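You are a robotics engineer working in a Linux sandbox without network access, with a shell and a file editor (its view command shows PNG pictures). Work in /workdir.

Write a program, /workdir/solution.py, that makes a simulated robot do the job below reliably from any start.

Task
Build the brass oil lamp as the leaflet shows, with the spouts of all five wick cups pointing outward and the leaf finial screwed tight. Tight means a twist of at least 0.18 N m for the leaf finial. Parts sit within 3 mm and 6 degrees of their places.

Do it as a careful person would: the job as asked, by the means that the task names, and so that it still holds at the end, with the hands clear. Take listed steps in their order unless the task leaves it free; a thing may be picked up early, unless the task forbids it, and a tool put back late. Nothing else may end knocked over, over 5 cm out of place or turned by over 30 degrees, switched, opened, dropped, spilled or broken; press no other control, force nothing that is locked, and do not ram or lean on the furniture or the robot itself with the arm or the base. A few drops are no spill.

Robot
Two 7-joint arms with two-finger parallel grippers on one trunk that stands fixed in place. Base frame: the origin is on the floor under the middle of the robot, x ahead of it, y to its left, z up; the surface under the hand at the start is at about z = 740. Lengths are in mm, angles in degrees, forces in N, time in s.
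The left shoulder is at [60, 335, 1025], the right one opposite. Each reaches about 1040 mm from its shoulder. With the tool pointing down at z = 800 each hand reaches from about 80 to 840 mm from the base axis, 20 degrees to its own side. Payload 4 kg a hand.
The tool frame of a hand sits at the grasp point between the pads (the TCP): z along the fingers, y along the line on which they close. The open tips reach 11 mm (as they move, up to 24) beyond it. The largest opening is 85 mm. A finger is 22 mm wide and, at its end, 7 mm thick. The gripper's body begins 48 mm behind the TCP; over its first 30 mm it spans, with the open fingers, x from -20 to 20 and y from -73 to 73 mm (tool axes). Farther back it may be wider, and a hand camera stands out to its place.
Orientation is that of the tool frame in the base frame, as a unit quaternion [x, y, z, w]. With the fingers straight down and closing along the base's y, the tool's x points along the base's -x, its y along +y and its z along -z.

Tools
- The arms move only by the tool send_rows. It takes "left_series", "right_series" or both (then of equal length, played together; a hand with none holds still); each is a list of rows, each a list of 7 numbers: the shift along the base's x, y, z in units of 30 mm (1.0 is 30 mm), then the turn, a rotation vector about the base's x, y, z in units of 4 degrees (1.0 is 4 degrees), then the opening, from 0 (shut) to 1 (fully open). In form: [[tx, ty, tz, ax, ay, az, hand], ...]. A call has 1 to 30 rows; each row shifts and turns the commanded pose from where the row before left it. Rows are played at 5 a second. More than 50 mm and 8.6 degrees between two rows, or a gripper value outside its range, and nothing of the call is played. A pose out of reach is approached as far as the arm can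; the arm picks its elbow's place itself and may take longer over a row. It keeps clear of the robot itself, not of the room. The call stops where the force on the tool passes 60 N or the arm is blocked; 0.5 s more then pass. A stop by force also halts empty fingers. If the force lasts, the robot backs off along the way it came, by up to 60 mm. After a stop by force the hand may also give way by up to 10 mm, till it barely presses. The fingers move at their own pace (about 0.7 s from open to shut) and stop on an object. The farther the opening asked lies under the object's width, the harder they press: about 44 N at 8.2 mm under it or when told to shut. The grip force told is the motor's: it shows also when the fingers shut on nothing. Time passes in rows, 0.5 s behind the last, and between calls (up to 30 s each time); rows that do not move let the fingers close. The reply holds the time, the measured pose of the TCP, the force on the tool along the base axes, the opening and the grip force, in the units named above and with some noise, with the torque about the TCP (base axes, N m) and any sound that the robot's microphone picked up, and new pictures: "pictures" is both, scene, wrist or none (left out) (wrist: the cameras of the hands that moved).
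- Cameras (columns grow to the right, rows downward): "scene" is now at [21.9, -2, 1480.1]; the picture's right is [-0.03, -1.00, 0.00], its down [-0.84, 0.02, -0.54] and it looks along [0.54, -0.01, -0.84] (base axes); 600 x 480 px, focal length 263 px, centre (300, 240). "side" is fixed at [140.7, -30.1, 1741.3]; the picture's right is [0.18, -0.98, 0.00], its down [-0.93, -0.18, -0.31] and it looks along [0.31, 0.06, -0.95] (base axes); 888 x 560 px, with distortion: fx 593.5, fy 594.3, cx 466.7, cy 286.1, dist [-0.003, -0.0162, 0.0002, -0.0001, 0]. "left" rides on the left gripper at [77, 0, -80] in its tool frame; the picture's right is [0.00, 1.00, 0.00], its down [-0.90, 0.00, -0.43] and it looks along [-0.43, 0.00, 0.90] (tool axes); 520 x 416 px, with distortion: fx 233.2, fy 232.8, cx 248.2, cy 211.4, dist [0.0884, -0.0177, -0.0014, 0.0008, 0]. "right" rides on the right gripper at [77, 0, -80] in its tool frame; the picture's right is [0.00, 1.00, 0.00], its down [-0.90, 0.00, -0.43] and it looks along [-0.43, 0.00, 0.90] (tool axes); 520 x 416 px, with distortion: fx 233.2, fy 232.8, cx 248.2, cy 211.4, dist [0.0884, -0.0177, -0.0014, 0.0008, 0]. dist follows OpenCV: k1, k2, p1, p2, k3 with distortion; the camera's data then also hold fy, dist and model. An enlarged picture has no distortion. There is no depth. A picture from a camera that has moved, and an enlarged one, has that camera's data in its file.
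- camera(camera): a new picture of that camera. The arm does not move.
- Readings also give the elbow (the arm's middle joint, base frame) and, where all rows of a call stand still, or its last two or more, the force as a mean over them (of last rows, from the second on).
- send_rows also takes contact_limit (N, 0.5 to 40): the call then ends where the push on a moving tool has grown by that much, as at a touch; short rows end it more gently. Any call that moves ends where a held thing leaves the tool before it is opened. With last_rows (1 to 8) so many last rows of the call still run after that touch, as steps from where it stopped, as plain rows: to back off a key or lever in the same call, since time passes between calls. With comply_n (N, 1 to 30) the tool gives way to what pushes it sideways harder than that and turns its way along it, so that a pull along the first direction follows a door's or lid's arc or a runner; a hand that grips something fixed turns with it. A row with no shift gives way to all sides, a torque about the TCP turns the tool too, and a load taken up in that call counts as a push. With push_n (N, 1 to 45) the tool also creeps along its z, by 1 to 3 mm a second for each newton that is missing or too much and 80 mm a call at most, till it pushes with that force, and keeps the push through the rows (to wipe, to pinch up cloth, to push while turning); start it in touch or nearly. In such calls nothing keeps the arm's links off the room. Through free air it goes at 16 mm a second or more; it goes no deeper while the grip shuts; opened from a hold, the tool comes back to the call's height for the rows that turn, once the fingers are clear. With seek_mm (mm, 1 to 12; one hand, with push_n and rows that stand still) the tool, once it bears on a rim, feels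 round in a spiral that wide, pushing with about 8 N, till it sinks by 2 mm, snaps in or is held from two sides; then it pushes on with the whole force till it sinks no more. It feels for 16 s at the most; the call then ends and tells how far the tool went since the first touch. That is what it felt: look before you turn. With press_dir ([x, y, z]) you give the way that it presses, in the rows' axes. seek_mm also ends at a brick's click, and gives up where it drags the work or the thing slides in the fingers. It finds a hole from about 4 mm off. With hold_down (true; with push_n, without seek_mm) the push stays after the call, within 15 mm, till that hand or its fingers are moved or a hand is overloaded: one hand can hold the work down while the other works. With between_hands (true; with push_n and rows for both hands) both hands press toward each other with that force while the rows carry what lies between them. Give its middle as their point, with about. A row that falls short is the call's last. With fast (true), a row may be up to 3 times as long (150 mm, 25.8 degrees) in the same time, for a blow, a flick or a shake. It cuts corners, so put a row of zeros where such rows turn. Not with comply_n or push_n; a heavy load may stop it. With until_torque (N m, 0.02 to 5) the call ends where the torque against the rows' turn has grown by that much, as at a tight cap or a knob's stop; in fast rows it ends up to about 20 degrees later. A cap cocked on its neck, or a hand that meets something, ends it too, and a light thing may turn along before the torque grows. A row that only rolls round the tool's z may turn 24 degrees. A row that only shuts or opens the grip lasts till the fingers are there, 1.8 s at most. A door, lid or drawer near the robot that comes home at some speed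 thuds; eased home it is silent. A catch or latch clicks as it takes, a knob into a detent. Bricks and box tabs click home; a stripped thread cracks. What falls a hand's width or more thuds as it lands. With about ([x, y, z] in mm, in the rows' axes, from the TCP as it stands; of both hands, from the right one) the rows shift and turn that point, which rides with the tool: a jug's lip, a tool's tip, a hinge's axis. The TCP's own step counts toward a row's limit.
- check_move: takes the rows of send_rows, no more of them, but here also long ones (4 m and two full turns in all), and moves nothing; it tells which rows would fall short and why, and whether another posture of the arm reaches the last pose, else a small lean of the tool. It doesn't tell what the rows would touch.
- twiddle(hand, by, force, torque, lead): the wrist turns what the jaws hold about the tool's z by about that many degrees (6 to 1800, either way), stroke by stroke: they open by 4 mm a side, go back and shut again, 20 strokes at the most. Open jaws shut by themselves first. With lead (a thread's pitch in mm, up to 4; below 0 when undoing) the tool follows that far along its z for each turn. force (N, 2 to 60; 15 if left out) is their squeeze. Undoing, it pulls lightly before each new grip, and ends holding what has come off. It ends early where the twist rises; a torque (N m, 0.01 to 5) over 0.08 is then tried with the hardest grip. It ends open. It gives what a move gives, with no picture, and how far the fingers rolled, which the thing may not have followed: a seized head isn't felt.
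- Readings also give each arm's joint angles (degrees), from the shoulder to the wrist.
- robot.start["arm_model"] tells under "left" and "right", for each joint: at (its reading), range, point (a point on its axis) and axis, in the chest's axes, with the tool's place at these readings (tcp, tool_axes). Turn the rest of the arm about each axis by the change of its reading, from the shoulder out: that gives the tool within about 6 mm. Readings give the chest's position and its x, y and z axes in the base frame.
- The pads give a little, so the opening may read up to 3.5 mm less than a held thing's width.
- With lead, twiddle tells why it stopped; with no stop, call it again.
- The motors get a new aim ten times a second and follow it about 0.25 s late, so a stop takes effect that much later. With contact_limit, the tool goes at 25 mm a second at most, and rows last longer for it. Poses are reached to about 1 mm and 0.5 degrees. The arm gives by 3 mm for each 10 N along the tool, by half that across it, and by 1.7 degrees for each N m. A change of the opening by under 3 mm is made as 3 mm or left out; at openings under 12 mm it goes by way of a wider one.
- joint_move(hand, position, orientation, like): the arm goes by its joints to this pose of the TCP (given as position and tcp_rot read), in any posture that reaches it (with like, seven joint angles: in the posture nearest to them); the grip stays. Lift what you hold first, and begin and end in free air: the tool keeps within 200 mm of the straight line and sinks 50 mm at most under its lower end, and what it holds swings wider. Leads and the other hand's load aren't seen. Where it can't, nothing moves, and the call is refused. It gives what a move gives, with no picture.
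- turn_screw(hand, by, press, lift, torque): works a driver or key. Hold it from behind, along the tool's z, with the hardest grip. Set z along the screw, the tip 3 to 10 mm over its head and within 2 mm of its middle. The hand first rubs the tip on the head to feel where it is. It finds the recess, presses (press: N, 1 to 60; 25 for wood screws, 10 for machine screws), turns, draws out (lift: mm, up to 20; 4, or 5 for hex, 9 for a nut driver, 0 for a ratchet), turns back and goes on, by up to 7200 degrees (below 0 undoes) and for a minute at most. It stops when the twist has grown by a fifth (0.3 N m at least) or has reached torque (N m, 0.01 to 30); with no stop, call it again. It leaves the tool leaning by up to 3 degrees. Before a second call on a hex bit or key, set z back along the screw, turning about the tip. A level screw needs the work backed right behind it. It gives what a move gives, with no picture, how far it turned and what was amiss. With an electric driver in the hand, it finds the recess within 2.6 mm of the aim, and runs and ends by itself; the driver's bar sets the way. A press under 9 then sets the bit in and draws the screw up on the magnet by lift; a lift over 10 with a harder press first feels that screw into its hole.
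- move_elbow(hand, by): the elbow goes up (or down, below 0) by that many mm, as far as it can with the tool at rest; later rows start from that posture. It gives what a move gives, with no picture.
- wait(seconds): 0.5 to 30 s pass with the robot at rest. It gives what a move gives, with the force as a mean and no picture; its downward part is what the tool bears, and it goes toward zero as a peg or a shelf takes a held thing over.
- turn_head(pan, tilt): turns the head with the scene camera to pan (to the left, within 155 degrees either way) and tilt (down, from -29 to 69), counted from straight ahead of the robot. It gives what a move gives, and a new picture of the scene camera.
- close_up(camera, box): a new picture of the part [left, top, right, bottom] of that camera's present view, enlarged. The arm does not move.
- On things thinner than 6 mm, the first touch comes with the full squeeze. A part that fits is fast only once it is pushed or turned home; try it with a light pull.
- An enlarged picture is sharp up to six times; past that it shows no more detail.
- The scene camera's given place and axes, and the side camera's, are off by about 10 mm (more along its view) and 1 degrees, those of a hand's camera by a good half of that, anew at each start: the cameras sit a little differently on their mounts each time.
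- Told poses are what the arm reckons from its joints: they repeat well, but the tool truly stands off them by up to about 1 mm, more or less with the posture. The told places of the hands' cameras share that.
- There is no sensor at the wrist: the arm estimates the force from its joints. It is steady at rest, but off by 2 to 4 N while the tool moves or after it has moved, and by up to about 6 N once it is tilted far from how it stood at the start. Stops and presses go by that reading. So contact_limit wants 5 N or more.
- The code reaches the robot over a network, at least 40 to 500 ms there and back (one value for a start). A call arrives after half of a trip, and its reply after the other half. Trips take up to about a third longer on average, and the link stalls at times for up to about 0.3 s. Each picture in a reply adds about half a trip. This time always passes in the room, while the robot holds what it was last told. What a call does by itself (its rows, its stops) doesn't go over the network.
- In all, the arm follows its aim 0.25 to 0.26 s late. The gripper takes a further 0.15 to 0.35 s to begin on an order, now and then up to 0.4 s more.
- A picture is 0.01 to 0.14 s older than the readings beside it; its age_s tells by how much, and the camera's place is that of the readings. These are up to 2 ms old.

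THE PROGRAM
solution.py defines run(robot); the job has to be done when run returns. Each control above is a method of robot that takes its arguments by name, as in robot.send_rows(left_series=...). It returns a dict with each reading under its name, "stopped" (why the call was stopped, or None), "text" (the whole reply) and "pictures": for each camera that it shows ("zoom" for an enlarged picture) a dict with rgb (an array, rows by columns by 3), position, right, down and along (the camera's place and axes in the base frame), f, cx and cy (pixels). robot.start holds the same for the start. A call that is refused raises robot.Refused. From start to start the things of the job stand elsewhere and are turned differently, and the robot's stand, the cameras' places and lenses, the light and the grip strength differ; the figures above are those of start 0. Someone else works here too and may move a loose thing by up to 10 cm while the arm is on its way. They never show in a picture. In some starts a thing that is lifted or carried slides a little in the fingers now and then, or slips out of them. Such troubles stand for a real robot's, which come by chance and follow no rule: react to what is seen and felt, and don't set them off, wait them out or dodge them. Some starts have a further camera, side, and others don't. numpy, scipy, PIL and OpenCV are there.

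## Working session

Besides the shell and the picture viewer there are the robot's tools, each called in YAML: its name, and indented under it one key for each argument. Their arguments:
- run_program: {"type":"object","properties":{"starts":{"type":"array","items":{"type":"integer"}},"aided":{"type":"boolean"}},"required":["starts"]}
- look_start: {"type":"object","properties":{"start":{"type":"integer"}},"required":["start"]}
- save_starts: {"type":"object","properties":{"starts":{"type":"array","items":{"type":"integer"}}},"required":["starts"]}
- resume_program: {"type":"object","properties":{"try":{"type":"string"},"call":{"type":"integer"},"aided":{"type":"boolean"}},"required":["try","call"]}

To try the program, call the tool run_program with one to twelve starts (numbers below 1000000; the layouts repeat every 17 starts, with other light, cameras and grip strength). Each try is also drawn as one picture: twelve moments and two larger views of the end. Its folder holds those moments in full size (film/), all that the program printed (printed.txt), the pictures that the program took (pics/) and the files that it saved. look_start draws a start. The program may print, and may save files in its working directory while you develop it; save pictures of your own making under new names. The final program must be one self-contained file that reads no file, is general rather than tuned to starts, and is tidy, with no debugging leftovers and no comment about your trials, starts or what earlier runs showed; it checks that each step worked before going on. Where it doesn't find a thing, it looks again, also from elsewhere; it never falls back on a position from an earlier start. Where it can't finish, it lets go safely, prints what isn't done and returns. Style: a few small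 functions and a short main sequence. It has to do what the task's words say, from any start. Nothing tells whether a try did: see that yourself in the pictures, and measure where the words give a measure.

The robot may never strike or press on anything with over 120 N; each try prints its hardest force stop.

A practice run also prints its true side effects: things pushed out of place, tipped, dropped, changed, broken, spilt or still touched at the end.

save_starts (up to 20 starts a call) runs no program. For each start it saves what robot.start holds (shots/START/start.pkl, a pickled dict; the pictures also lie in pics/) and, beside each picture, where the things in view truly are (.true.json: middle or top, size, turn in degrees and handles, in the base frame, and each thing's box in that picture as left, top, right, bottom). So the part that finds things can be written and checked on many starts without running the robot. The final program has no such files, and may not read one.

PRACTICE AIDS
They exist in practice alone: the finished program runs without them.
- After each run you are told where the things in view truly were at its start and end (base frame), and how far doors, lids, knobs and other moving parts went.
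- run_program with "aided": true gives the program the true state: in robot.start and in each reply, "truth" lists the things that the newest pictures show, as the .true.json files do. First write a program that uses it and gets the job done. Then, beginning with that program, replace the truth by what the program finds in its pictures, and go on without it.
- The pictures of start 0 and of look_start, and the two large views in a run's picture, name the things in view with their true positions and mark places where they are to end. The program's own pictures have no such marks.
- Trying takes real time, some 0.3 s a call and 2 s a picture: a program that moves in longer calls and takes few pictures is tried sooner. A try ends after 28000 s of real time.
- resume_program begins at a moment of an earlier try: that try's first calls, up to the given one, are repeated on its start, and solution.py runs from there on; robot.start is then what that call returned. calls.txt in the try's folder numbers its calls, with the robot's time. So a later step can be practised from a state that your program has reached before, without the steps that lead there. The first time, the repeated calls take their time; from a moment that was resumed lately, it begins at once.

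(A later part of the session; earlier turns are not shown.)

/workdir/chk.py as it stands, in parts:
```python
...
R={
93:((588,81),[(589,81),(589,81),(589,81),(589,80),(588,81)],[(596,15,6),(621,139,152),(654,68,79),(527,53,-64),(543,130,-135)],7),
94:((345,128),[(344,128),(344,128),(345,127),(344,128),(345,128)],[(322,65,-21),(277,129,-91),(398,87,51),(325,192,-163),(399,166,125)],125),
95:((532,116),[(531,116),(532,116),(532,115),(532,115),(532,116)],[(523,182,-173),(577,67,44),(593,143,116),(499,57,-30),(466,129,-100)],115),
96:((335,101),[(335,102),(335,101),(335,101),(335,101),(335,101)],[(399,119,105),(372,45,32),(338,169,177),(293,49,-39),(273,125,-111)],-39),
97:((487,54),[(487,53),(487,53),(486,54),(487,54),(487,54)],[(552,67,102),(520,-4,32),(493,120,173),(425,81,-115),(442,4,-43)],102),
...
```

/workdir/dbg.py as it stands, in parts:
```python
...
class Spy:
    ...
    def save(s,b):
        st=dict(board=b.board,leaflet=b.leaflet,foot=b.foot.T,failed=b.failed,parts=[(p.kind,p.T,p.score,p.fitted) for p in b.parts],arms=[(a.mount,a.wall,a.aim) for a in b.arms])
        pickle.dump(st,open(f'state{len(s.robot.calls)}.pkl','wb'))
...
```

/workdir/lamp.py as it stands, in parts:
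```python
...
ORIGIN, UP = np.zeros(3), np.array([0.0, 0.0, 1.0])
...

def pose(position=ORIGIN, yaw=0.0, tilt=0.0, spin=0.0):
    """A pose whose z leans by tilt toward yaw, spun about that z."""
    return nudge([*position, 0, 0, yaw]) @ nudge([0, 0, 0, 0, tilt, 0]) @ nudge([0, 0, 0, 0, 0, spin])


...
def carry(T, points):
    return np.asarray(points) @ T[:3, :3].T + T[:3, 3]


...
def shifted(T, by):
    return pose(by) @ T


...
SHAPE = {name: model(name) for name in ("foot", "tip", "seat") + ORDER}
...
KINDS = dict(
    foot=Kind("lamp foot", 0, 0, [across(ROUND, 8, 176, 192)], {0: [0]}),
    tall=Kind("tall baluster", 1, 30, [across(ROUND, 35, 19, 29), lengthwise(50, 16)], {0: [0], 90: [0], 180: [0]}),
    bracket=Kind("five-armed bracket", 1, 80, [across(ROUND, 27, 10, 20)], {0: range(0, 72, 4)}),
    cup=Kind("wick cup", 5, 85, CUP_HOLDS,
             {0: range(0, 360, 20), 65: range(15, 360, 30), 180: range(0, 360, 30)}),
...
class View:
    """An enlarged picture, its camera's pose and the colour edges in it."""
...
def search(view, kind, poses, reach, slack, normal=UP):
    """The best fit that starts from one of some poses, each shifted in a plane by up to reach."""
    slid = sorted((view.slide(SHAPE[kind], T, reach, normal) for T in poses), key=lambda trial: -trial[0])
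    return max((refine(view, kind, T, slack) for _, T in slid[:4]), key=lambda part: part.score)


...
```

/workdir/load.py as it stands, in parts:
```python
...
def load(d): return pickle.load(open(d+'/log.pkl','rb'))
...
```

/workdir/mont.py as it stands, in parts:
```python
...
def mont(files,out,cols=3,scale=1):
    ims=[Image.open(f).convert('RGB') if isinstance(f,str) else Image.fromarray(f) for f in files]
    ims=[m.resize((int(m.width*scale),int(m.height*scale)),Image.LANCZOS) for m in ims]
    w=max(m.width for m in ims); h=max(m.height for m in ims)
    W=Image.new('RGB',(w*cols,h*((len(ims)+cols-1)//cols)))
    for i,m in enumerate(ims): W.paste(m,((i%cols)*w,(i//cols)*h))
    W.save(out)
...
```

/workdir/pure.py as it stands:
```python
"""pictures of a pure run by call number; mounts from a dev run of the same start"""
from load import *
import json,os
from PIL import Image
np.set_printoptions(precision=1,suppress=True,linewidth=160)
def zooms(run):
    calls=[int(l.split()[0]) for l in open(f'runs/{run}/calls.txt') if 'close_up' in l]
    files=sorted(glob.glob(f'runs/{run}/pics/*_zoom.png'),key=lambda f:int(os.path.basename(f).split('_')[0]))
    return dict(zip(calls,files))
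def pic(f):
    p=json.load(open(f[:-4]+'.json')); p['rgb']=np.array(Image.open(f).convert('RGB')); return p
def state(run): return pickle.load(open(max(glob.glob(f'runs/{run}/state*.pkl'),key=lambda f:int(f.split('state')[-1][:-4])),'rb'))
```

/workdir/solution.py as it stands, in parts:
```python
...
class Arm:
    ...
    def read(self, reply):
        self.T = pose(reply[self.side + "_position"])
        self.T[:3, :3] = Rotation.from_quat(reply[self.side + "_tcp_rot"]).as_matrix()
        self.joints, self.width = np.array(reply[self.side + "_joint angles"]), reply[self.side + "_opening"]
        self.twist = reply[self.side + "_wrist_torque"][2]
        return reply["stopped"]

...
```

View /workdir/pics/end93.png

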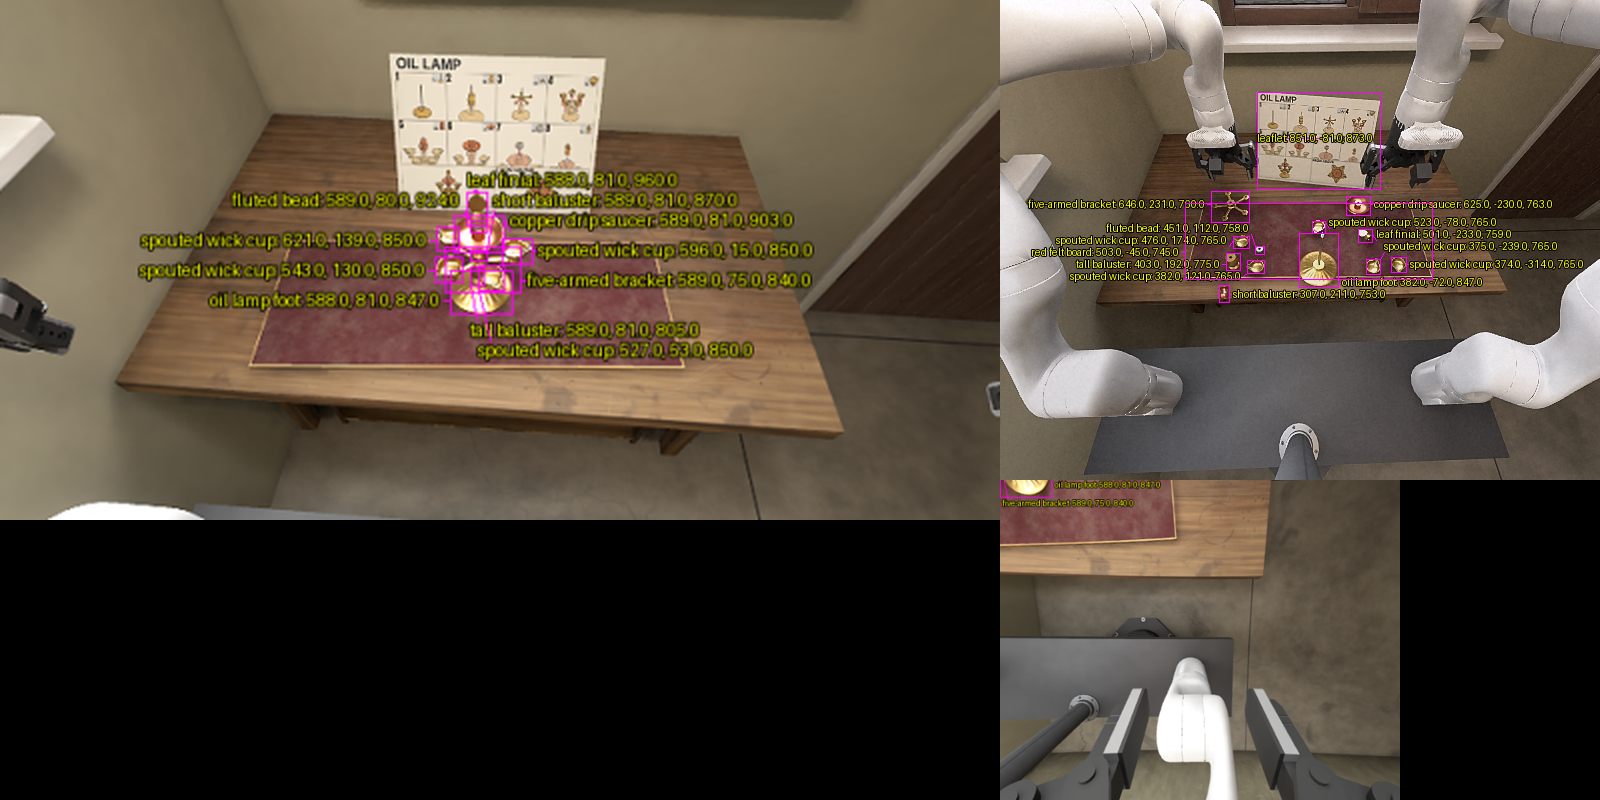

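```bash
cd /workdir; cat > t17.py <<'E'
from pure import *
from chk import R
for kind,rad in (('tall',45),('short',40),('bead',33.4)):
    ims=[]
    for n,(f,*_) in R.items():
        seat=pose([*f,750+KINDS[kind].seat]); mid=carry(seat,SHAPE[kind].middle); best=None
        for c,fn in zooms(f'030_start{n}').items():
            p=json.load(open(fn[:-4]+'.json')); d=mid-p['position']; q=np.array([p['right'],p['down'],p['along']])@d
            if q[2]<50 or q[2]>260: continue
            px=p['f']*q[:2]/q[2]+[p['cx'],p['cy']]; r=208*q[2]/p['f']
            if norm(px-[260,208])*q[2]/p['f']<14 and (abs(r-rad)<6): best=fn
        if not best: print(kind,n,'no picture'); continue
        v=View(pic(best)); flip=seat@pose(SHAPE[kind].height*UP,0,180)
        a,b=[max((search(v,kind,[shifted(T,dd*v.camera[:3,2])],16,(3,3,3,2,2,.1),v.camera[:3,2]) for dd in (-8,0,8)),key=lambda p:p.score) for T in (seat,flip)]
        print(kind,n,os.path.basename(best),'as drawn %.2f  upside down %.2f'%(a.score,b.score))
        im=cv2.resize(np.uint8(v.rgb)[::-1,::-1,:][:,70:450].copy(),(300,328)); cv2.putText(im,f'{n} {kind}',(5,20),0,.7,(255,255,0),2); ims.append(im)
    if ims: mont(ims,f'pics/up_{kind}.png',5)
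E
python3 t17.py | tail -30
```

```text
tall 93 207_zoom.png as drawn 0.67  upside down 0.28
tall 94 298_zoom.png as drawn 0.66  upside down 0.30
tall 95 276_zoom.png as drawn 0.66  upside down 0.29
tall 96 245_zoom.png as drawn 0.76  upside down 0.35
tall 97 174_zoom.png as drawn 0.70  upside down 0.28
tall 98 264_zoom.png as drawn 0.71  upside down 0.30
tall 99 215_zoom.png as drawn 0.67  upside down 0.27
tall 100 309_zoom.png as drawn 0.72  upside down 0.29
tall 101 283_zoom.png as drawn 0.75  upside down 0.33
tall 102 382_zoom.png as drawn 0.76  upside down 0.32
short 93 422_zoom.png as drawn 0.67  upside down 0.31
short 94 497_zoom.png as drawn 0.59  upside down 0.42
short 95 533_zoom.png as drawn 0.66  upside down 0.40
short 96 508_zoom.png as drawn 0.67  upside down 0.44
short 97 619_zoom.png as drawn 0.65  upside down 0.38
short 98 488_zoom.png as drawn 0.56  upside down 0.46
short 99 401_zoom.png as drawn 0.77  upside down 0.27
short 100 586_zoom.png as drawn 0.77  upside down 0.27
short 101 465_zoom.png as drawn 0.75  upside down 0.45
short 102 775_zoom.png as drawn 0.62  upside down 0.38
bead 93 472_zoom.png as drawn 0.78  upside down 0.66
bead 94 591_zoom.png as drawn 0.76  upside down 0.63
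bead 95 582_zoom.png as drawn 0.77  upside down 0.67
bead 96 556_zoom.png as drawn 0.79  upside down 0.68
bead 97 827_zoom.png as drawn 0.79  upside down 0.67
bead 98 504_zoom.png as drawn 0.78  upside down 0.66
bead 99 466_zoom.png as drawn 0.78  upside down 0.66
bead 100 654_zoom.png as drawn 0.78  upside down 0.68
bead 101 527_zoom.png as drawn 0.79  upside down 0.67
bead 102 874_zoom.png as drawn 0.80  upside down 0.68
```

View /workdir/pics/up_short.png

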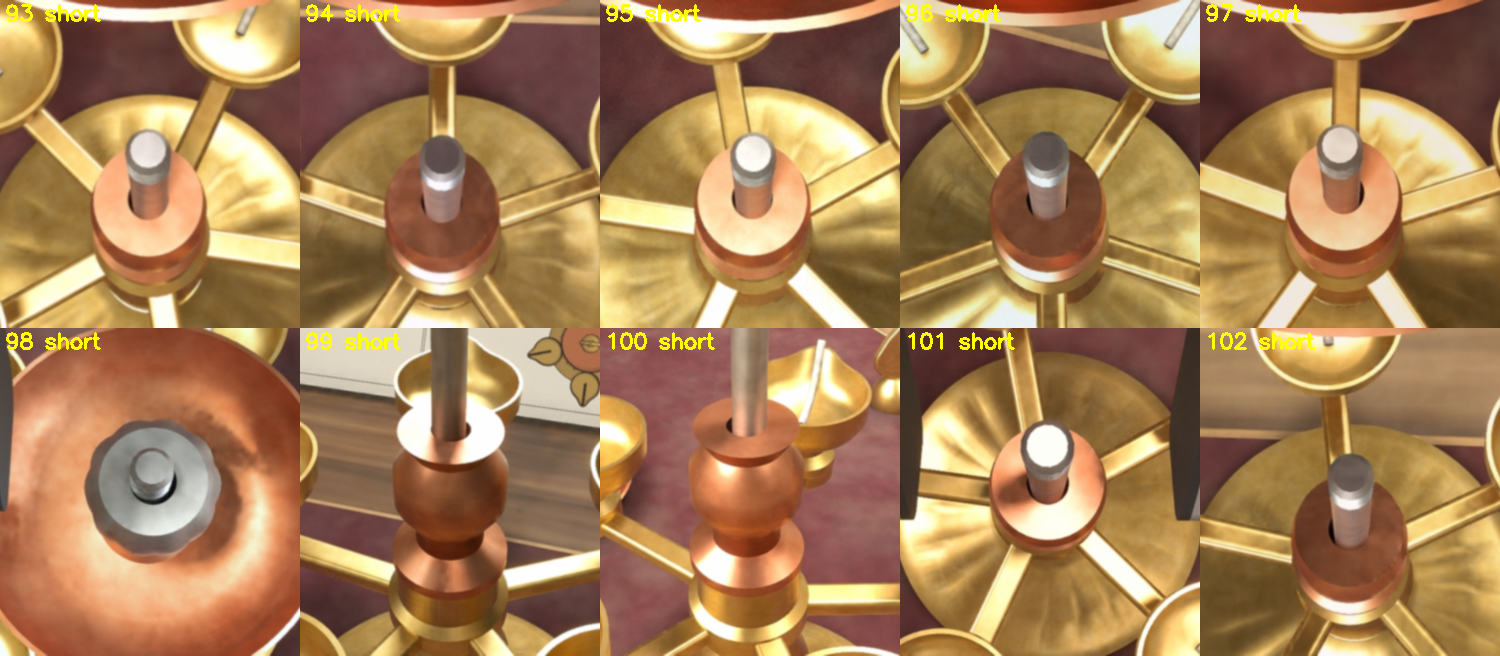

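View /workdir/pics/up_tall.png

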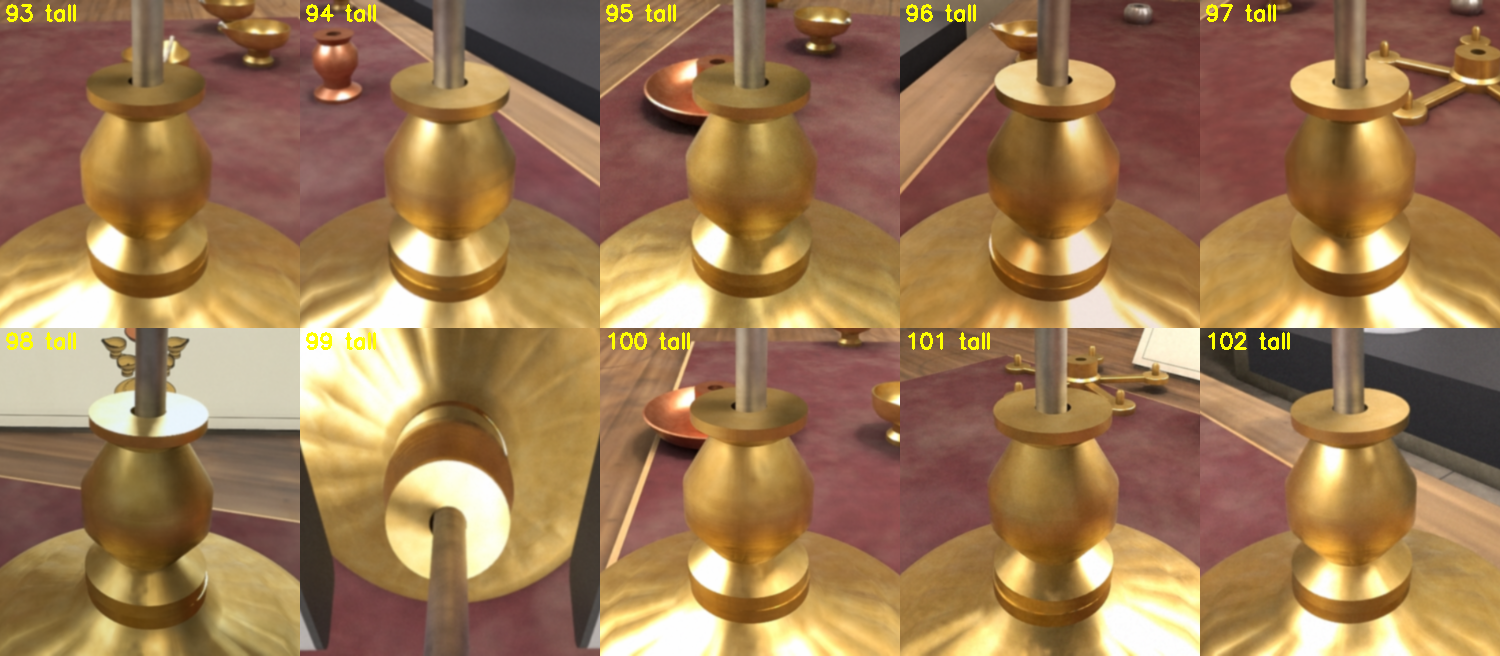

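```bash
cd /workdir; sed -i 's/and (abs(r-rad)<6): best=fn/and (abs(r-rad)<6): best=best or fn/; s/^from chk import R/from chk import R\nimport sys; R={n:R[n] for n in map(int,sys.argv[1:])} or R/' t17.py; python3 t17.py 98 | grep "^short"; grep -n "open(\|pickle\|truth\|import " solution.py; grep -n -i "trial\|debug\|todo\|start [0-9]" solution.py; python3 - <<'E'
import ast,re,collections
s=open('/workdir/solution.py').read(); t=ast.parse(s); c=collections.Counter(re.findall(r'\w+',s))
names=[n.name for n in ast.walk(t) if isinstance(n,(ast.FunctionDef,ast.ClassDef))]+[x.id for n in t.body if isinstance(n,ast.Assign) for g in n.targets for x in ast.walk(g) if isinstance(x,ast.Name)]
print('used once:',[n for n in names if c[n]<2])
E
cmp solution.py /tmp/lamp_030.py
```

```text
short 98 441_zoom.png as drawn 0.73  upside down 0.33
7:from contextlib import suppress
8:from dataclasses import dataclass, replace
9:from functools import lru_cache
10:from itertools import product
12:import cv2
13:import numpy as np
14:from numpy.linalg import inv, norm
15:from scipy.optimize import least_squares
16:from scipy.spatial.transform import Rotation
447:    slid = sorted((view.slide(SHAPE[kind], T, reach, normal) for T in poses), key=lambda trial: -trial[0])
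463:    trials = []
467:        trials += [(score, kind, T) for score, T in sorted(tried, key=lambda t: -t[0])[:4]]
468:    trials.sort(key=lambda t: -t[0])
469:    parts = [refine(view, kind, T, (3, 3, 3, 6, 6, 10)) for _, kind, T in trials[:8]]
used once: ['run']
```

run_program:
  starts: [103,104,105,106,107,108,109]
  aided: false

```text
start 103: the program ran to its end; ended at 1407 s after 552 calls; force stops 0; side effects: none; picture: runs/031_start103/film.png
truly, at the start (base frame, mm): oil lamp foot middle [388.0, 15.0, 847.0], turned -169.0 degrees; tall baluster middle [557.0, 245.0, 775.0], turned -105.0 degrees; five-armed bracket middle [579.0, -16.0, 760.0], turned -164.0 degrees; short baluster middle [455.0, -155.0, 770.0], turned 93.0 degrees; copper drip saucer middle [554.0, -175.0, 763.0], turned -112.0 degrees; fluted bead middle [668.0, 227.0, 752.0], turned 98.0 degrees; spouted wick cup middle [384.0, 167.0, 765.0], turned 77.0 degrees; spouted wick cup middle [321.0, -270.0, 755.0], turned -127.0 degrees; spouted wick cup middle [498.0, -326.0, 765.0], turned 100.0 degrees; spouted wick cup middle [332.0, -109.0, 755.0], turned -36.0 degrees; spouted wick cup middle [374.0, 328.0, 765.0], turned 178.0 degrees; leaf finial middle [614.0, -339.0, 759.0], turned 115.0 degrees; red felt board middle [505.0, -4.0, 745.0], turned -90.0 degrees
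truly, at the end (base frame, mm): oil lamp foot middle [418.0, 35.0, 847.0], turned -170.0 degrees; tall baluster middle [418.0, 35.0, 805.0], turned 94.0 degrees; five-armed bracket middle [421.0, 31.0, 840.0], turned 44.0 degrees; short baluster middle [417.0, 35.0, 870.0], turned 93.0 degrees; copper drip saucer middle [417.0, 35.0, 903.0], turned 157.0 degrees; fluted bead middle [418.0, 35.0, 924.0], turned 39.0 degrees; spouted wick cup middle [385.0, -24.0, 850.0], turned -28.0 degrees; spouted wick cup middle [352.0, 48.0, 850.0], turned -101.0 degrees; spouted wick cup middle [408.0, 102.0, 850.0], turned -172.0 degrees; spouted wick cup middle [477.0, 65.0, 850.0], turned 116.0 degrees; spouted wick cup middle [463.0, -13.0, 850.0], turned 41.0 degrees; leaf finial middle [418.0, 35.0, 960.0], turned 76.0 degrees
The lamp is built.

start 104: the program ran to its end; ended at 1181 s after 530 calls; force stops 0; side effects: none; picture: runs/031_start104/film.png
truly, at the start (base frame, mm): oil lamp foot middle [364.0, -9.0, 847.0], turned -86.0 degrees; tall baluster middle [453.0, 306.0, 775.0], turned -152.0 degrees; five-armed bracket middle [643.0, 327.0, 760.0], turned -109.0 degrees; short baluster middle [494.0, 483.0, 753.0], turned 7.0 degrees; copper drip saucer middle [526.0, 69.0, 763.0], turned -38.0 degrees; fluted bead middle [428.0, 489.0, 748.0], turned -17.0 degrees; spouted wick cup middle [631.0, 127.0, 765.0], turned -120.0 degrees; spouted wick cup middle [672.0, -38.0, 755.0], turned 131.0 degrees; spouted wick cup middle [461.0, -176.0, 765.0], turned -151.0 degrees; spouted wick cup middle [605.0, -315.0, 755.0], turned -178.0 degrees; spouted wick cup middle [378.0, 379.0, 765.0], turned -175.0 degrees; leaf finial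 middle [452.0, -318.0, 753.0], turned -177.0 degrees; red felt board middle [505.0, 75.0, 745.0], turned -90.0 degrees
truly, at the end (base frame, mm): oil lamp foot middle [413.0, -29.0, 847.0], turned -85.0 degrees; tall baluster middle [413.0, -29.0, 805.0], turned 15.0 degrees; five-armed bracket middle [416.0, -23.0, 840.0], turned 158.0 degrees; short baluster middle [413.0, -29.0, 870.0], turned 21.0 degrees; copper drip saucer middle [413.0, -29.0, 903.0], turned -39.0 degrees; fluted bead middle [413.0, -28.0, 924.0], turned -142.0 degrees; spouted wick cup middle [357.0, -64.0, 850.0], turned -59.0 degrees; spouted wick cup middle [429.0, -94.0, 850.0], turned 14.0 degrees; spouted wick cup middle [439.0, 33.0, 850.0], turned 159.0 degrees; spouted wick cup middle [480.0, -34.0, 850.0], turned 85.0 degrees; spouted wick cup middle [362.0, 15.0, 850.0], turned -132.0 degrees; leaf finial middle [413.0, -29.0, 960.0], turned -5.0 degrees
The lamp is built.

start 105: the program ran to its end; ended at 1119 s after 487 calls; force stops 0; side effects: none; picture: runs/031_start105/film.png
truly, at the start (base frame, mm): oil lamp foot middle [596.0, 99.0, 847.0], turned 151.0 degrees; tall baluster middle [385.0, 153.0, 775.0], turned -153.0 degrees; five-armed bracket middle [535.0, 454.0, 760.0], turned -28.0 degrees; short baluster middle [519.0, 249.0, 770.0], turned -69.0 degrees; copper drip saucer middle [554.0, -49.0, 763.0], turned 179.0 degrees; fluted bead middle [643.0, 221.0, 758.0], turned 132.0 degrees; spouted wick cup middle [514.0, -227.0, 765.0], turned -1.0 degrees; spouted wick cup middle [655.0, -120.0, 765.0], turned 86.0 degrees; spouted wick cup middle [630.0, -211.0, 765.0], turned 29.0 degrees; spouted wick cup middle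 [364.0, 44.0, 765.0], turned -45.0 degrees; spouted wick cup middle [355.0, 430.0, 765.0], turned 163.0 degrees; leaf finial middle [354.0, -165.0, 751.0], turned 175.0 degrees; red felt board middle [508.0, 124.0, 745.0], turned -89.0 degrees
truly, at the end (base frame, mm): oil lamp foot middle [596.0, 99.0, 847.0], turned 150.0 degrees; tall baluster middle [596.0, 99.0, 805.0], turned 84.0 degrees; five-armed bracket middle [600.0, 103.0, 840.0], turned 140.0 degrees; short baluster middle [597.0, 99.0, 870.0], turned -68.0 degrees; copper drip saucer middle [597.0, 99.0, 903.0], turned 126.0 degrees; fluted bead middle [597.0, 99.0, 924.0], turned 128.0 degrees; spouted wick cup middle [561.0, 155.0, 850.0], turned -148.0 degrees; spouted wick cup middle [532.0, 82.0, 850.0], turned -75.0 degrees; spouted wick cup middle [592.0, 32.0, 850.0], turned -6.0 degrees; spouted wick cup middle [639.0, 150.0, 850.0], turned 141.0 degrees; spouted wick cup middle [659.0, 74.0, 850.0], turned 69.0 degrees; leaf finial middle [596.0, 99.0, 960.0], turned 90.0 degrees
The lamp is built.

start 106: the program ran to its end; ended at 1452 s after 633 calls; force stops 0; side effects: none; picture: runs/031_start106/film.png
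truly, at the start (base frame, mm): oil lamp foot middle [574.0, 72.0, 847.0], turned -96.0 degrees; tall baluster middle [534.0, 507.0, 756.0], turned 170.0 degrees; five-armed bracket middle [658.0, 357.0, 760.0], turned 11.0 degrees; short baluster middle [663.0, -13.0, 770.0], turned -50.0 degrees; copper drip saucer middle [640.0, -109.0, 763.0], turned 12.0 degrees; fluted bead middle [499.0, 262.0, 758.0], turned 159.0 degrees; spouted wick cup middle [587.0, 232.0, 765.0], turned 18.0 degrees; spouted wick cup middle [465.0, -35.0, 765.0], turned 129.0 degrees; spouted wick cup middle [461.0, -275.0, 765.0], turned -162.0 degrees; spouted wick cup middle [699.0, -262.0, 754.0], turned 47.0 degrees; spouted wick cup middle [443.0, 305.0, 765.0], turned 92.0 degrees; leaf finial middle [533.0, -318.0, 750.0], turned 94.0 degrees; red felt board middle [554.0, 74.0, 745.0], turned -96.0 degrees; leaflet middle [903.0, 170.0, 873.0], turned -83.0 degrees
truly, at the end (base frame, mm): oil lamp foot middle [574.0, 73.0, 847.0], turned -96.0 degrees; tall baluster middle [573.0, 73.0, 805.0], turned -52.0 degrees; five-armed bracket middle [580.0, 72.0, 840.0], turned 84.0 degrees; short baluster middle [574.0, 72.0, 870.0], turned 53.0 degrees; copper drip saucer middle [574.0, 73.0, 903.0], turned 6.0 degrees; fluted bead middle [573.0, 73.0, 924.0], turned 159.0 degrees; spouted wick cup middle [516.0, 39.0, 850.0], turned -60.0 degrees; spouted wick cup middle [602.0, 133.0, 850.0], turned 153.0 degrees; spouted wick cup middle [641.0, 65.0, 850.0], turned 84.0 degrees; spouted wick cup middle [588.0, 7.0, 850.0], turned 11.0 degrees; spouted wick cup middle [524.0, 118.0, 850.0], turned -132.0 degrees; leaf finial middle [574.0, 73.0, 960.0], turned -86.0 degrees
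Looking again, as the fingers shut to 0 mm on a width of 27 mm.
The lamp is built.

start 107: the program ran to its end; ended at 1228 s after 536 calls; force stops 0; side effects: none; picture: runs/031_start107/film.png
truly, at the start (base frame, mm): oil lamp foot middle [569.0, 113.0, 847.0], turned 5.0 degrees; tall baluster middle [516.0, 485.0, 775.0], turned 149.0 degrees; five-armed bracket middle [605.0, 347.0, 760.0], turned -52.0 degrees; short baluster middle [367.0, 244.0, 770.0], turned -89.0 degrees; copper drip saucer middle [342.0, -23.0, 760.0], turned -134.0 degrees; fluted bead middle [585.0, 472.0, 758.0], turned 174.0 degrees; spouted wick cup middle [601.0, -122.0, 765.0], turned -160.0 degrees; spouted wick cup middle [610.0, -251.0, 765.0], turned -101.0 degrees; spouted wick cup middle [443.0, -65.0, 765.0], turned 87.0 degrees; spouted wick cup middle [329.0, 113.0, 755.0], turned -63.0 degrees; spouted wick cup middle [416.0, 498.0, 765.0], turned 157.0 degrees; leaf finial middle [424.0, -182.0, 758.0], turned -161.0 degrees; red felt board middle [510.0, 123.0, 745.0], turned -92.0 degrees
truly, at the end (base frame, mm): oil lamp foot middle [569.0, 113.0, 847.0], turned 5.0 degrees; tall baluster middle [569.0, 112.0, 805.0], turned -39.0 degrees; five-armed bracket middle [568.0, 107.0, 840.0], turned -11.0 degrees; short baluster middle [569.0, 112.0, 870.0], turned -82.0 degrees; copper drip saucer middle [569.0, 112.0, 903.0], turned 156.0 degrees; fluted bead middle [569.0, 112.0, 924.0], turned -172.0 degrees; spouted wick cup middle [557.0, 47.0, 850.0], turned -11.0 degrees; spouted wick cup middle [541.0, 173.0, 850.0], turned -156.0 degrees; spouted wick cup middle [503.0, 104.0, 850.0], turned -83.0 degrees; spouted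 wick cup middle [618.0, 158.0, 850.0], turned 131.0 degrees; spouted wick cup middle [629.0, 80.0, 850.0], turned 62.0 degrees; leaf finial middle [569.0, 113.0, 960.0], turned 92.0 degrees
Looking again, as the fluted bead slipped out of the fingers.
The lamp is built.

start 108: the program ran to its end; ended at 1247 s after 555 calls; force stops 0; side effects: none; picture: runs/031_start108/film.png
truly, at the start (base frame, mm): oil lamp foot middle [352.0, 131.0, 847.0], turned 120.0 degrees; tall baluster middle [698.0, 293.0, 756.0], turned 92.0 degrees; five-armed bracket middle [590.0, 414.0, 760.0], turned 99.0 degrees; short baluster middle [494.0, 6.0, 770.0], turned -117.0 degrees; copper drip saucer middle [638.0, -106.0, 763.0], turned 79.0 degrees; fluted bead middle [462.0, 279.0, 758.0], turned -115.0 degrees; spouted wick cup middle [496.0, -159.0, 765.0], turned 148.0 degrees; spouted wick cup middle [628.0, 42.0, 765.0], turned 125.0 degrees; spouted wick cup middle [368.0, -173.0, 765.0], turned 93.0 degrees; spouted wick cup middle [369.0, -47.0, 765.0], turned -103.0 degrees; spouted wick cup middle [352.0, 439.0, 765.0], turned -18.0 degrees; leaf finial middle [586.0, -228.0, 753.0], turned -175.0 degrees; red felt board middle [497.0, 148.0, 745.0], turned -90.0 degrees; leaflet middle [821.0, 208.0, 873.0], turned -96.0 degrees
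truly, at the end (base frame, mm): oil lamp foot middle [400.0, 132.0, 847.0], turned 120.0 degrees; tall baluster middle [401.0, 131.0, 805.0], turned -22.0 degrees; five-armed bracket middle [395.0, 131.0, 840.0], turned -84.0 degrees; short baluster middle [400.0, 131.0, 870.0], turned -113.0 degrees; copper drip saucer middle [401.0, 132.0, 903.0], turned 78.0 degrees; fluted bead middle [400.0, 132.0, 924.0], turned 67.0 degrees; spouted wick cup middle [387.0, 66.0, 850.0], turned -11.0 degrees; spouted wick cup middle [459.0, 99.0, 850.0], turned 62.0 degrees; spouted wick cup middle [451.0, 177.0, 850.0], turned 132.0 degrees; spouted wick cup middle [334.0, 125.0, 850.0], turned -85.0 degrees; spouted wick cup middle [374.0, 193.0, 850.0], turned -158.0 degrees; leaf finial middle [400.0, 132.0, 960.0], turned 93.0 degrees
Looking again, as the tall baluster is no longer where it was.
The lamp is built.

start 109: the program ran to its end; ended at 1163 s after 494 calls; force stops 0; side effects: none; picture: runs/031_start109/film.png
truly, at the start (base frame, mm): oil lamp foot middle [528.0, 106.0, 847.0], turned -118.0 degrees; tall baluster middle [695.0, -18.0, 756.0], turned -108.0 degrees; five-armed bracket middle [604.0, 423.0, 760.0], turned 180.0 degrees; short baluster middle [368.0, 100.0, 770.0], turned 88.0 degrees; copper drip saucer middle [639.0, -116.0, 762.0], turned 40.0 degrees; fluted bead middle [371.0, 456.0, 752.0], turned -166.0 degrees; spouted wick cup middle [656.0, 228.0, 765.0], turned -131.0 degrees; spouted wick cup middle [415.0, -118.0, 765.0], turned -28.0 degrees; spouted wick cup middle [386.0, -234.0, 765.0], turned 27.0 degrees; spouted wick cup middle [508.0, -199.0, 765.0], turned 61.0 degrees; spouted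 wick cup middle [372.0, 269.0, 765.0], turned 26.0 degrees; leaf finial middle [346.0, -154.0, 758.0], turned 174.0 degrees; red felt board middle [504.0, 125.0, 745.0], turned -95.0 degrees; leaflet middle [872.0, 59.0, 873.0], turned -76.0 degrees
truly, at the end (base frame, mm): oil lamp foot middle [529.0, 107.0, 847.0], turned -122.0 degrees; tall baluster middle [528.0, 106.0, 805.0], turned 153.0 degrees; five-armed bracket middle [531.0, 112.0, 840.0], turned 157.0 degrees; short baluster middle [529.0, 106.0, 870.0], turned 83.0 degrees; copper drip saucer middle [529.0, 107.0, 903.0], turned 24.0 degrees; fluted bead middle [529.0, 107.0, 924.0], turned -73.0 degrees; spouted wick cup middle [595.0, 101.0, 850.0], turned 85.0 degrees; spouted wick cup middle [554.0, 169.0, 850.0], turned 157.0 degrees; spouted wick cup middle [478.0, 151.0, 850.0], turned -131.0 degrees; spouted wick cup middle [544.0, 41.0, 850.0], turned 14.0 degrees; spouted wick cup middle [471.0, 72.0, 850.0], turned -59.0 degrees; leaf finial middle [529.0, 107.0, 960.0], turned 86.0 degrees
The lamp is built.
```

```bash
cd /workdir; cat > /tmp/new.txt <<'E'
R={
103:((418,35),[(418,35),(417,35),(417,35),(418,35),(418,35)],[(385,-24,-28),(352,48,-101),(408,102,-172),(477,65,116),(463,-13,41)],44),
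104:((413,-29),[(413,-29),(413,-29),(413,-29),(413,-28),(413,-29)],[(357,-64,-59),(429,-94,14),(439,33,159),(480,-34,85),(362,15,-132)],158),
105:((596,99),[(596,99),(597,99),(597,99),(597,99),(596,99)],[(561,155,-148),(532,82,-75),(592,32,-6),(639,150,141),(659,74,69)],140),
106:((574,73),[(573,73),(574,72),(574,73),(573,73),(574,73)],[(516,39,-60),(602,133,153),(641,65,84),(588,7,11),(524,118,-132)],84),
107:((569,113),[(569,112),(569,112),(569,112),(569,112),(569,113)],[(557,47,-11),(541,173,-156),(503,104,-83),(618,158,131),(629,80,62)],-11),
108:((400,132),[(401,131),(400,131),(401,132),(400,132),(400,132)],[(387,66,-11),(459,99,62),(451,177,132),(334,125,-85),(374,193,-158)],-84),
109:((529,107),[(528,106),(529,106),(529,107),(529,107),(529,107)],[(595,101,85),(554,169,157),(478,151,-131),(544,41,14),(471,72,-59)],157)}
E
python3 - <<'E'
s=open('/workdir/chk.py').read(); i=s.index('for n,')
open('/workdir/chk.py','w').write(s[:i]+open('/tmp/new.txt').read()+s[i:])
t=open('/workdir/t17.py').read().replace("030_start","031_start"); open('/workdir/t17.py','w').write(t)
E
python3 t17.py | grep -v "^bead"; grep -h "Looking" runs/03[01]_*/printed.txt | sort | uniq -c; grep -l "slipped\|left the tool" runs/03[01]_*/printed.txt; cmp solution.py /tmp/lamp_030.py && echo unchanged; python3 - <<'E'
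from PIL import Image
import glob
fs=sorted(glob.glob('/workdir/runs/031_*/film/11_*.png')); o=Image.new('RGB',(1600,640))
for i,f in enumerate(fs): o.paste(Image.open(f).convert('RGB').resize((400,320),Image.LANCZOS),(400*(i%4),320*(i//4)))
o.save('/workdir/pics/ends.png')
E
```

```text
103 off rod 1.0 r [68. 67. 68. 66. 66.] askew [ 1.2  0.1 -0.5 -1.  -2.2] vs bracket [ 0 -1  0  0 -3]
104 off rod 1.0 r [66. 67. 67. 67. 67.] askew [-1.   0.2  1.8 -0.7 -1.2] vs bracket [-1  0  1 -1 -2]
105 off rod 1.0 r [66. 66. 67. 67. 68.] askew [-0.   0.1 -2.6  1.1  0.6] vs bracket [ 0  1 -2  1  1]
106 off rod 1.0 r [67. 66. 67. 67. 67.] askew [-0.4 -2.   0.8 -1.  -0. ] vs bracket [ 0 -3  0 -1  0]
107 off rod 1.0 r [67. 66. 67. 67. 68.] askew [-0.7 -1.  -0.8 -1.6  0.8] vs bracket [ 0 -1  0 -2  1]
108 off rod 1.4 r [67. 68. 68. 66. 66.] askew [ 0.1  1.2  0.6 -1.1 -1.1] vs bracket [ 1  2  0 -1 -2]
109 off rod 1.4 r [66. 67. 67. 68. 68.] askew [ 0.2 -1.  -0.2  1.2 -0.1] vs bracket [0 0 0 1 0]
tall 103 262_zoom.png as drawn 0.70  upside down 0.32
tall 104 250_zoom.png as drawn 0.71  upside down 0.34
tall 105 174_zoom.png as drawn 0.73  upside down 0.30
tall 106 272_zoom.png as drawn 0.71  upside down 0.30
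tall 107 179_zoom.png as drawn 0.67  upside down 0.34
tall 108 283_zoom.png as drawn 0.74  upside down 0.37
tall 109 205_zoom.png as drawn 0.66  upside down 0.27
short 103 445_zoom.png as drawn 0.80  upside down 0.27
short 104 432_zoom.png as drawn 0.79  upside down 0.29
short 105 380_zoom.png as drawn 0.72  upside down 0.27
short 106 544_zoom.png as drawn 0.66  upside down 0.31
short 107 370_zoom.png as drawn 0.74  upside down 0.26
short 108 458_zoom.png as drawn 0.78  upside down 0.31
short 109 395_zoom.png as drawn 0.63  upside down 0.48
      1 Looking again, as the fingers met something on their way down.
      1 Looking again, as the fingers shut to 0 mm on a width of 27 mm.
      2 Looking again, as the fingers shut to 0 mm on a width of 42 mm.
      1 Looking again, as the fingers shut to 40 mm on a width of 51 mm.
      2 Looking again, as the fluted bead slipped out of the fingers.
      2 Looking again, as the leaf finial slipped out of the fingers.
      4 Looking again, as the left arm could not swing: stopped (left hand): the held thing left the tool; the commanded pose is now the measured one.
      1 Looking again, as the tall baluster is no longer where it was.
      4 Looking again, as the wick cup slipped out of the fingers.
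runs/030_start100/printed.txt
runs/030_start102/printed.txt
runs/030_start95/printed.txt
runs/030_start97/printed.txt
runs/031_start107/printed.txt
unchanged
```

View /workdir/pics/ends.png

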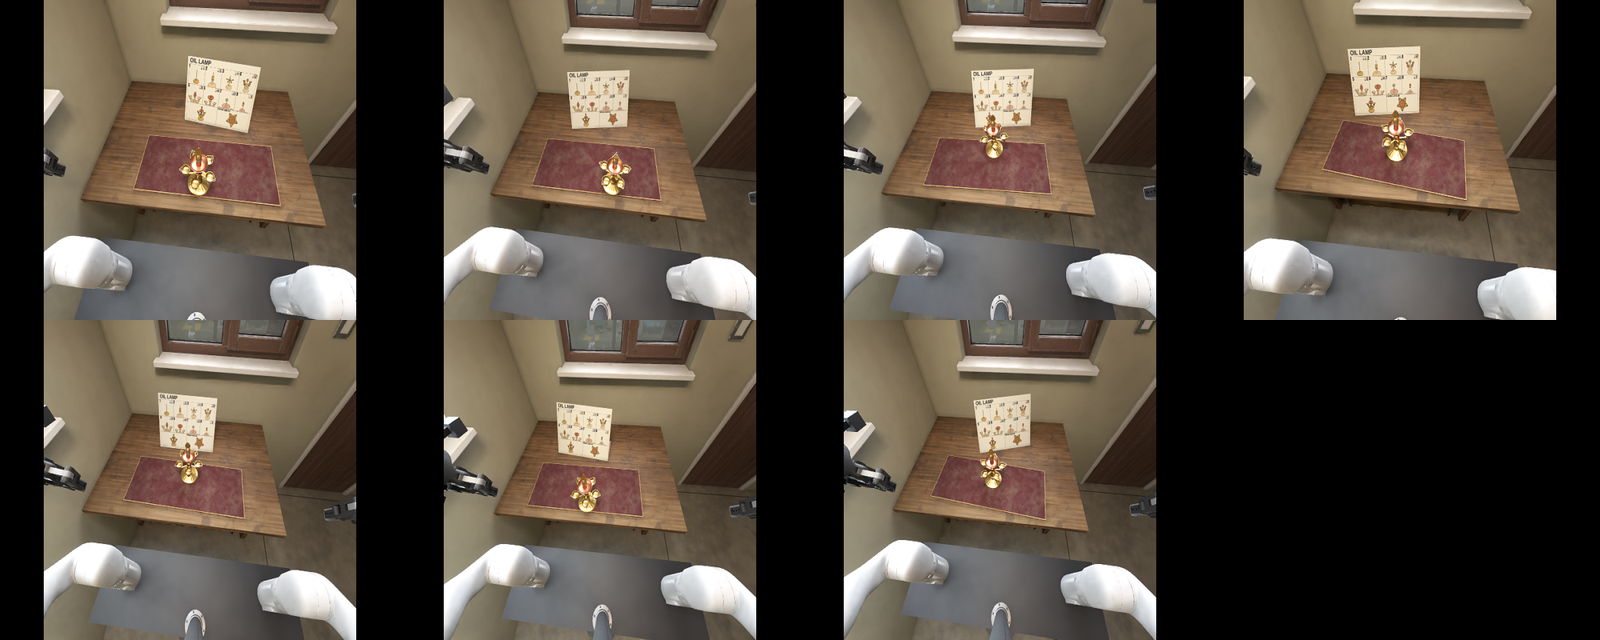

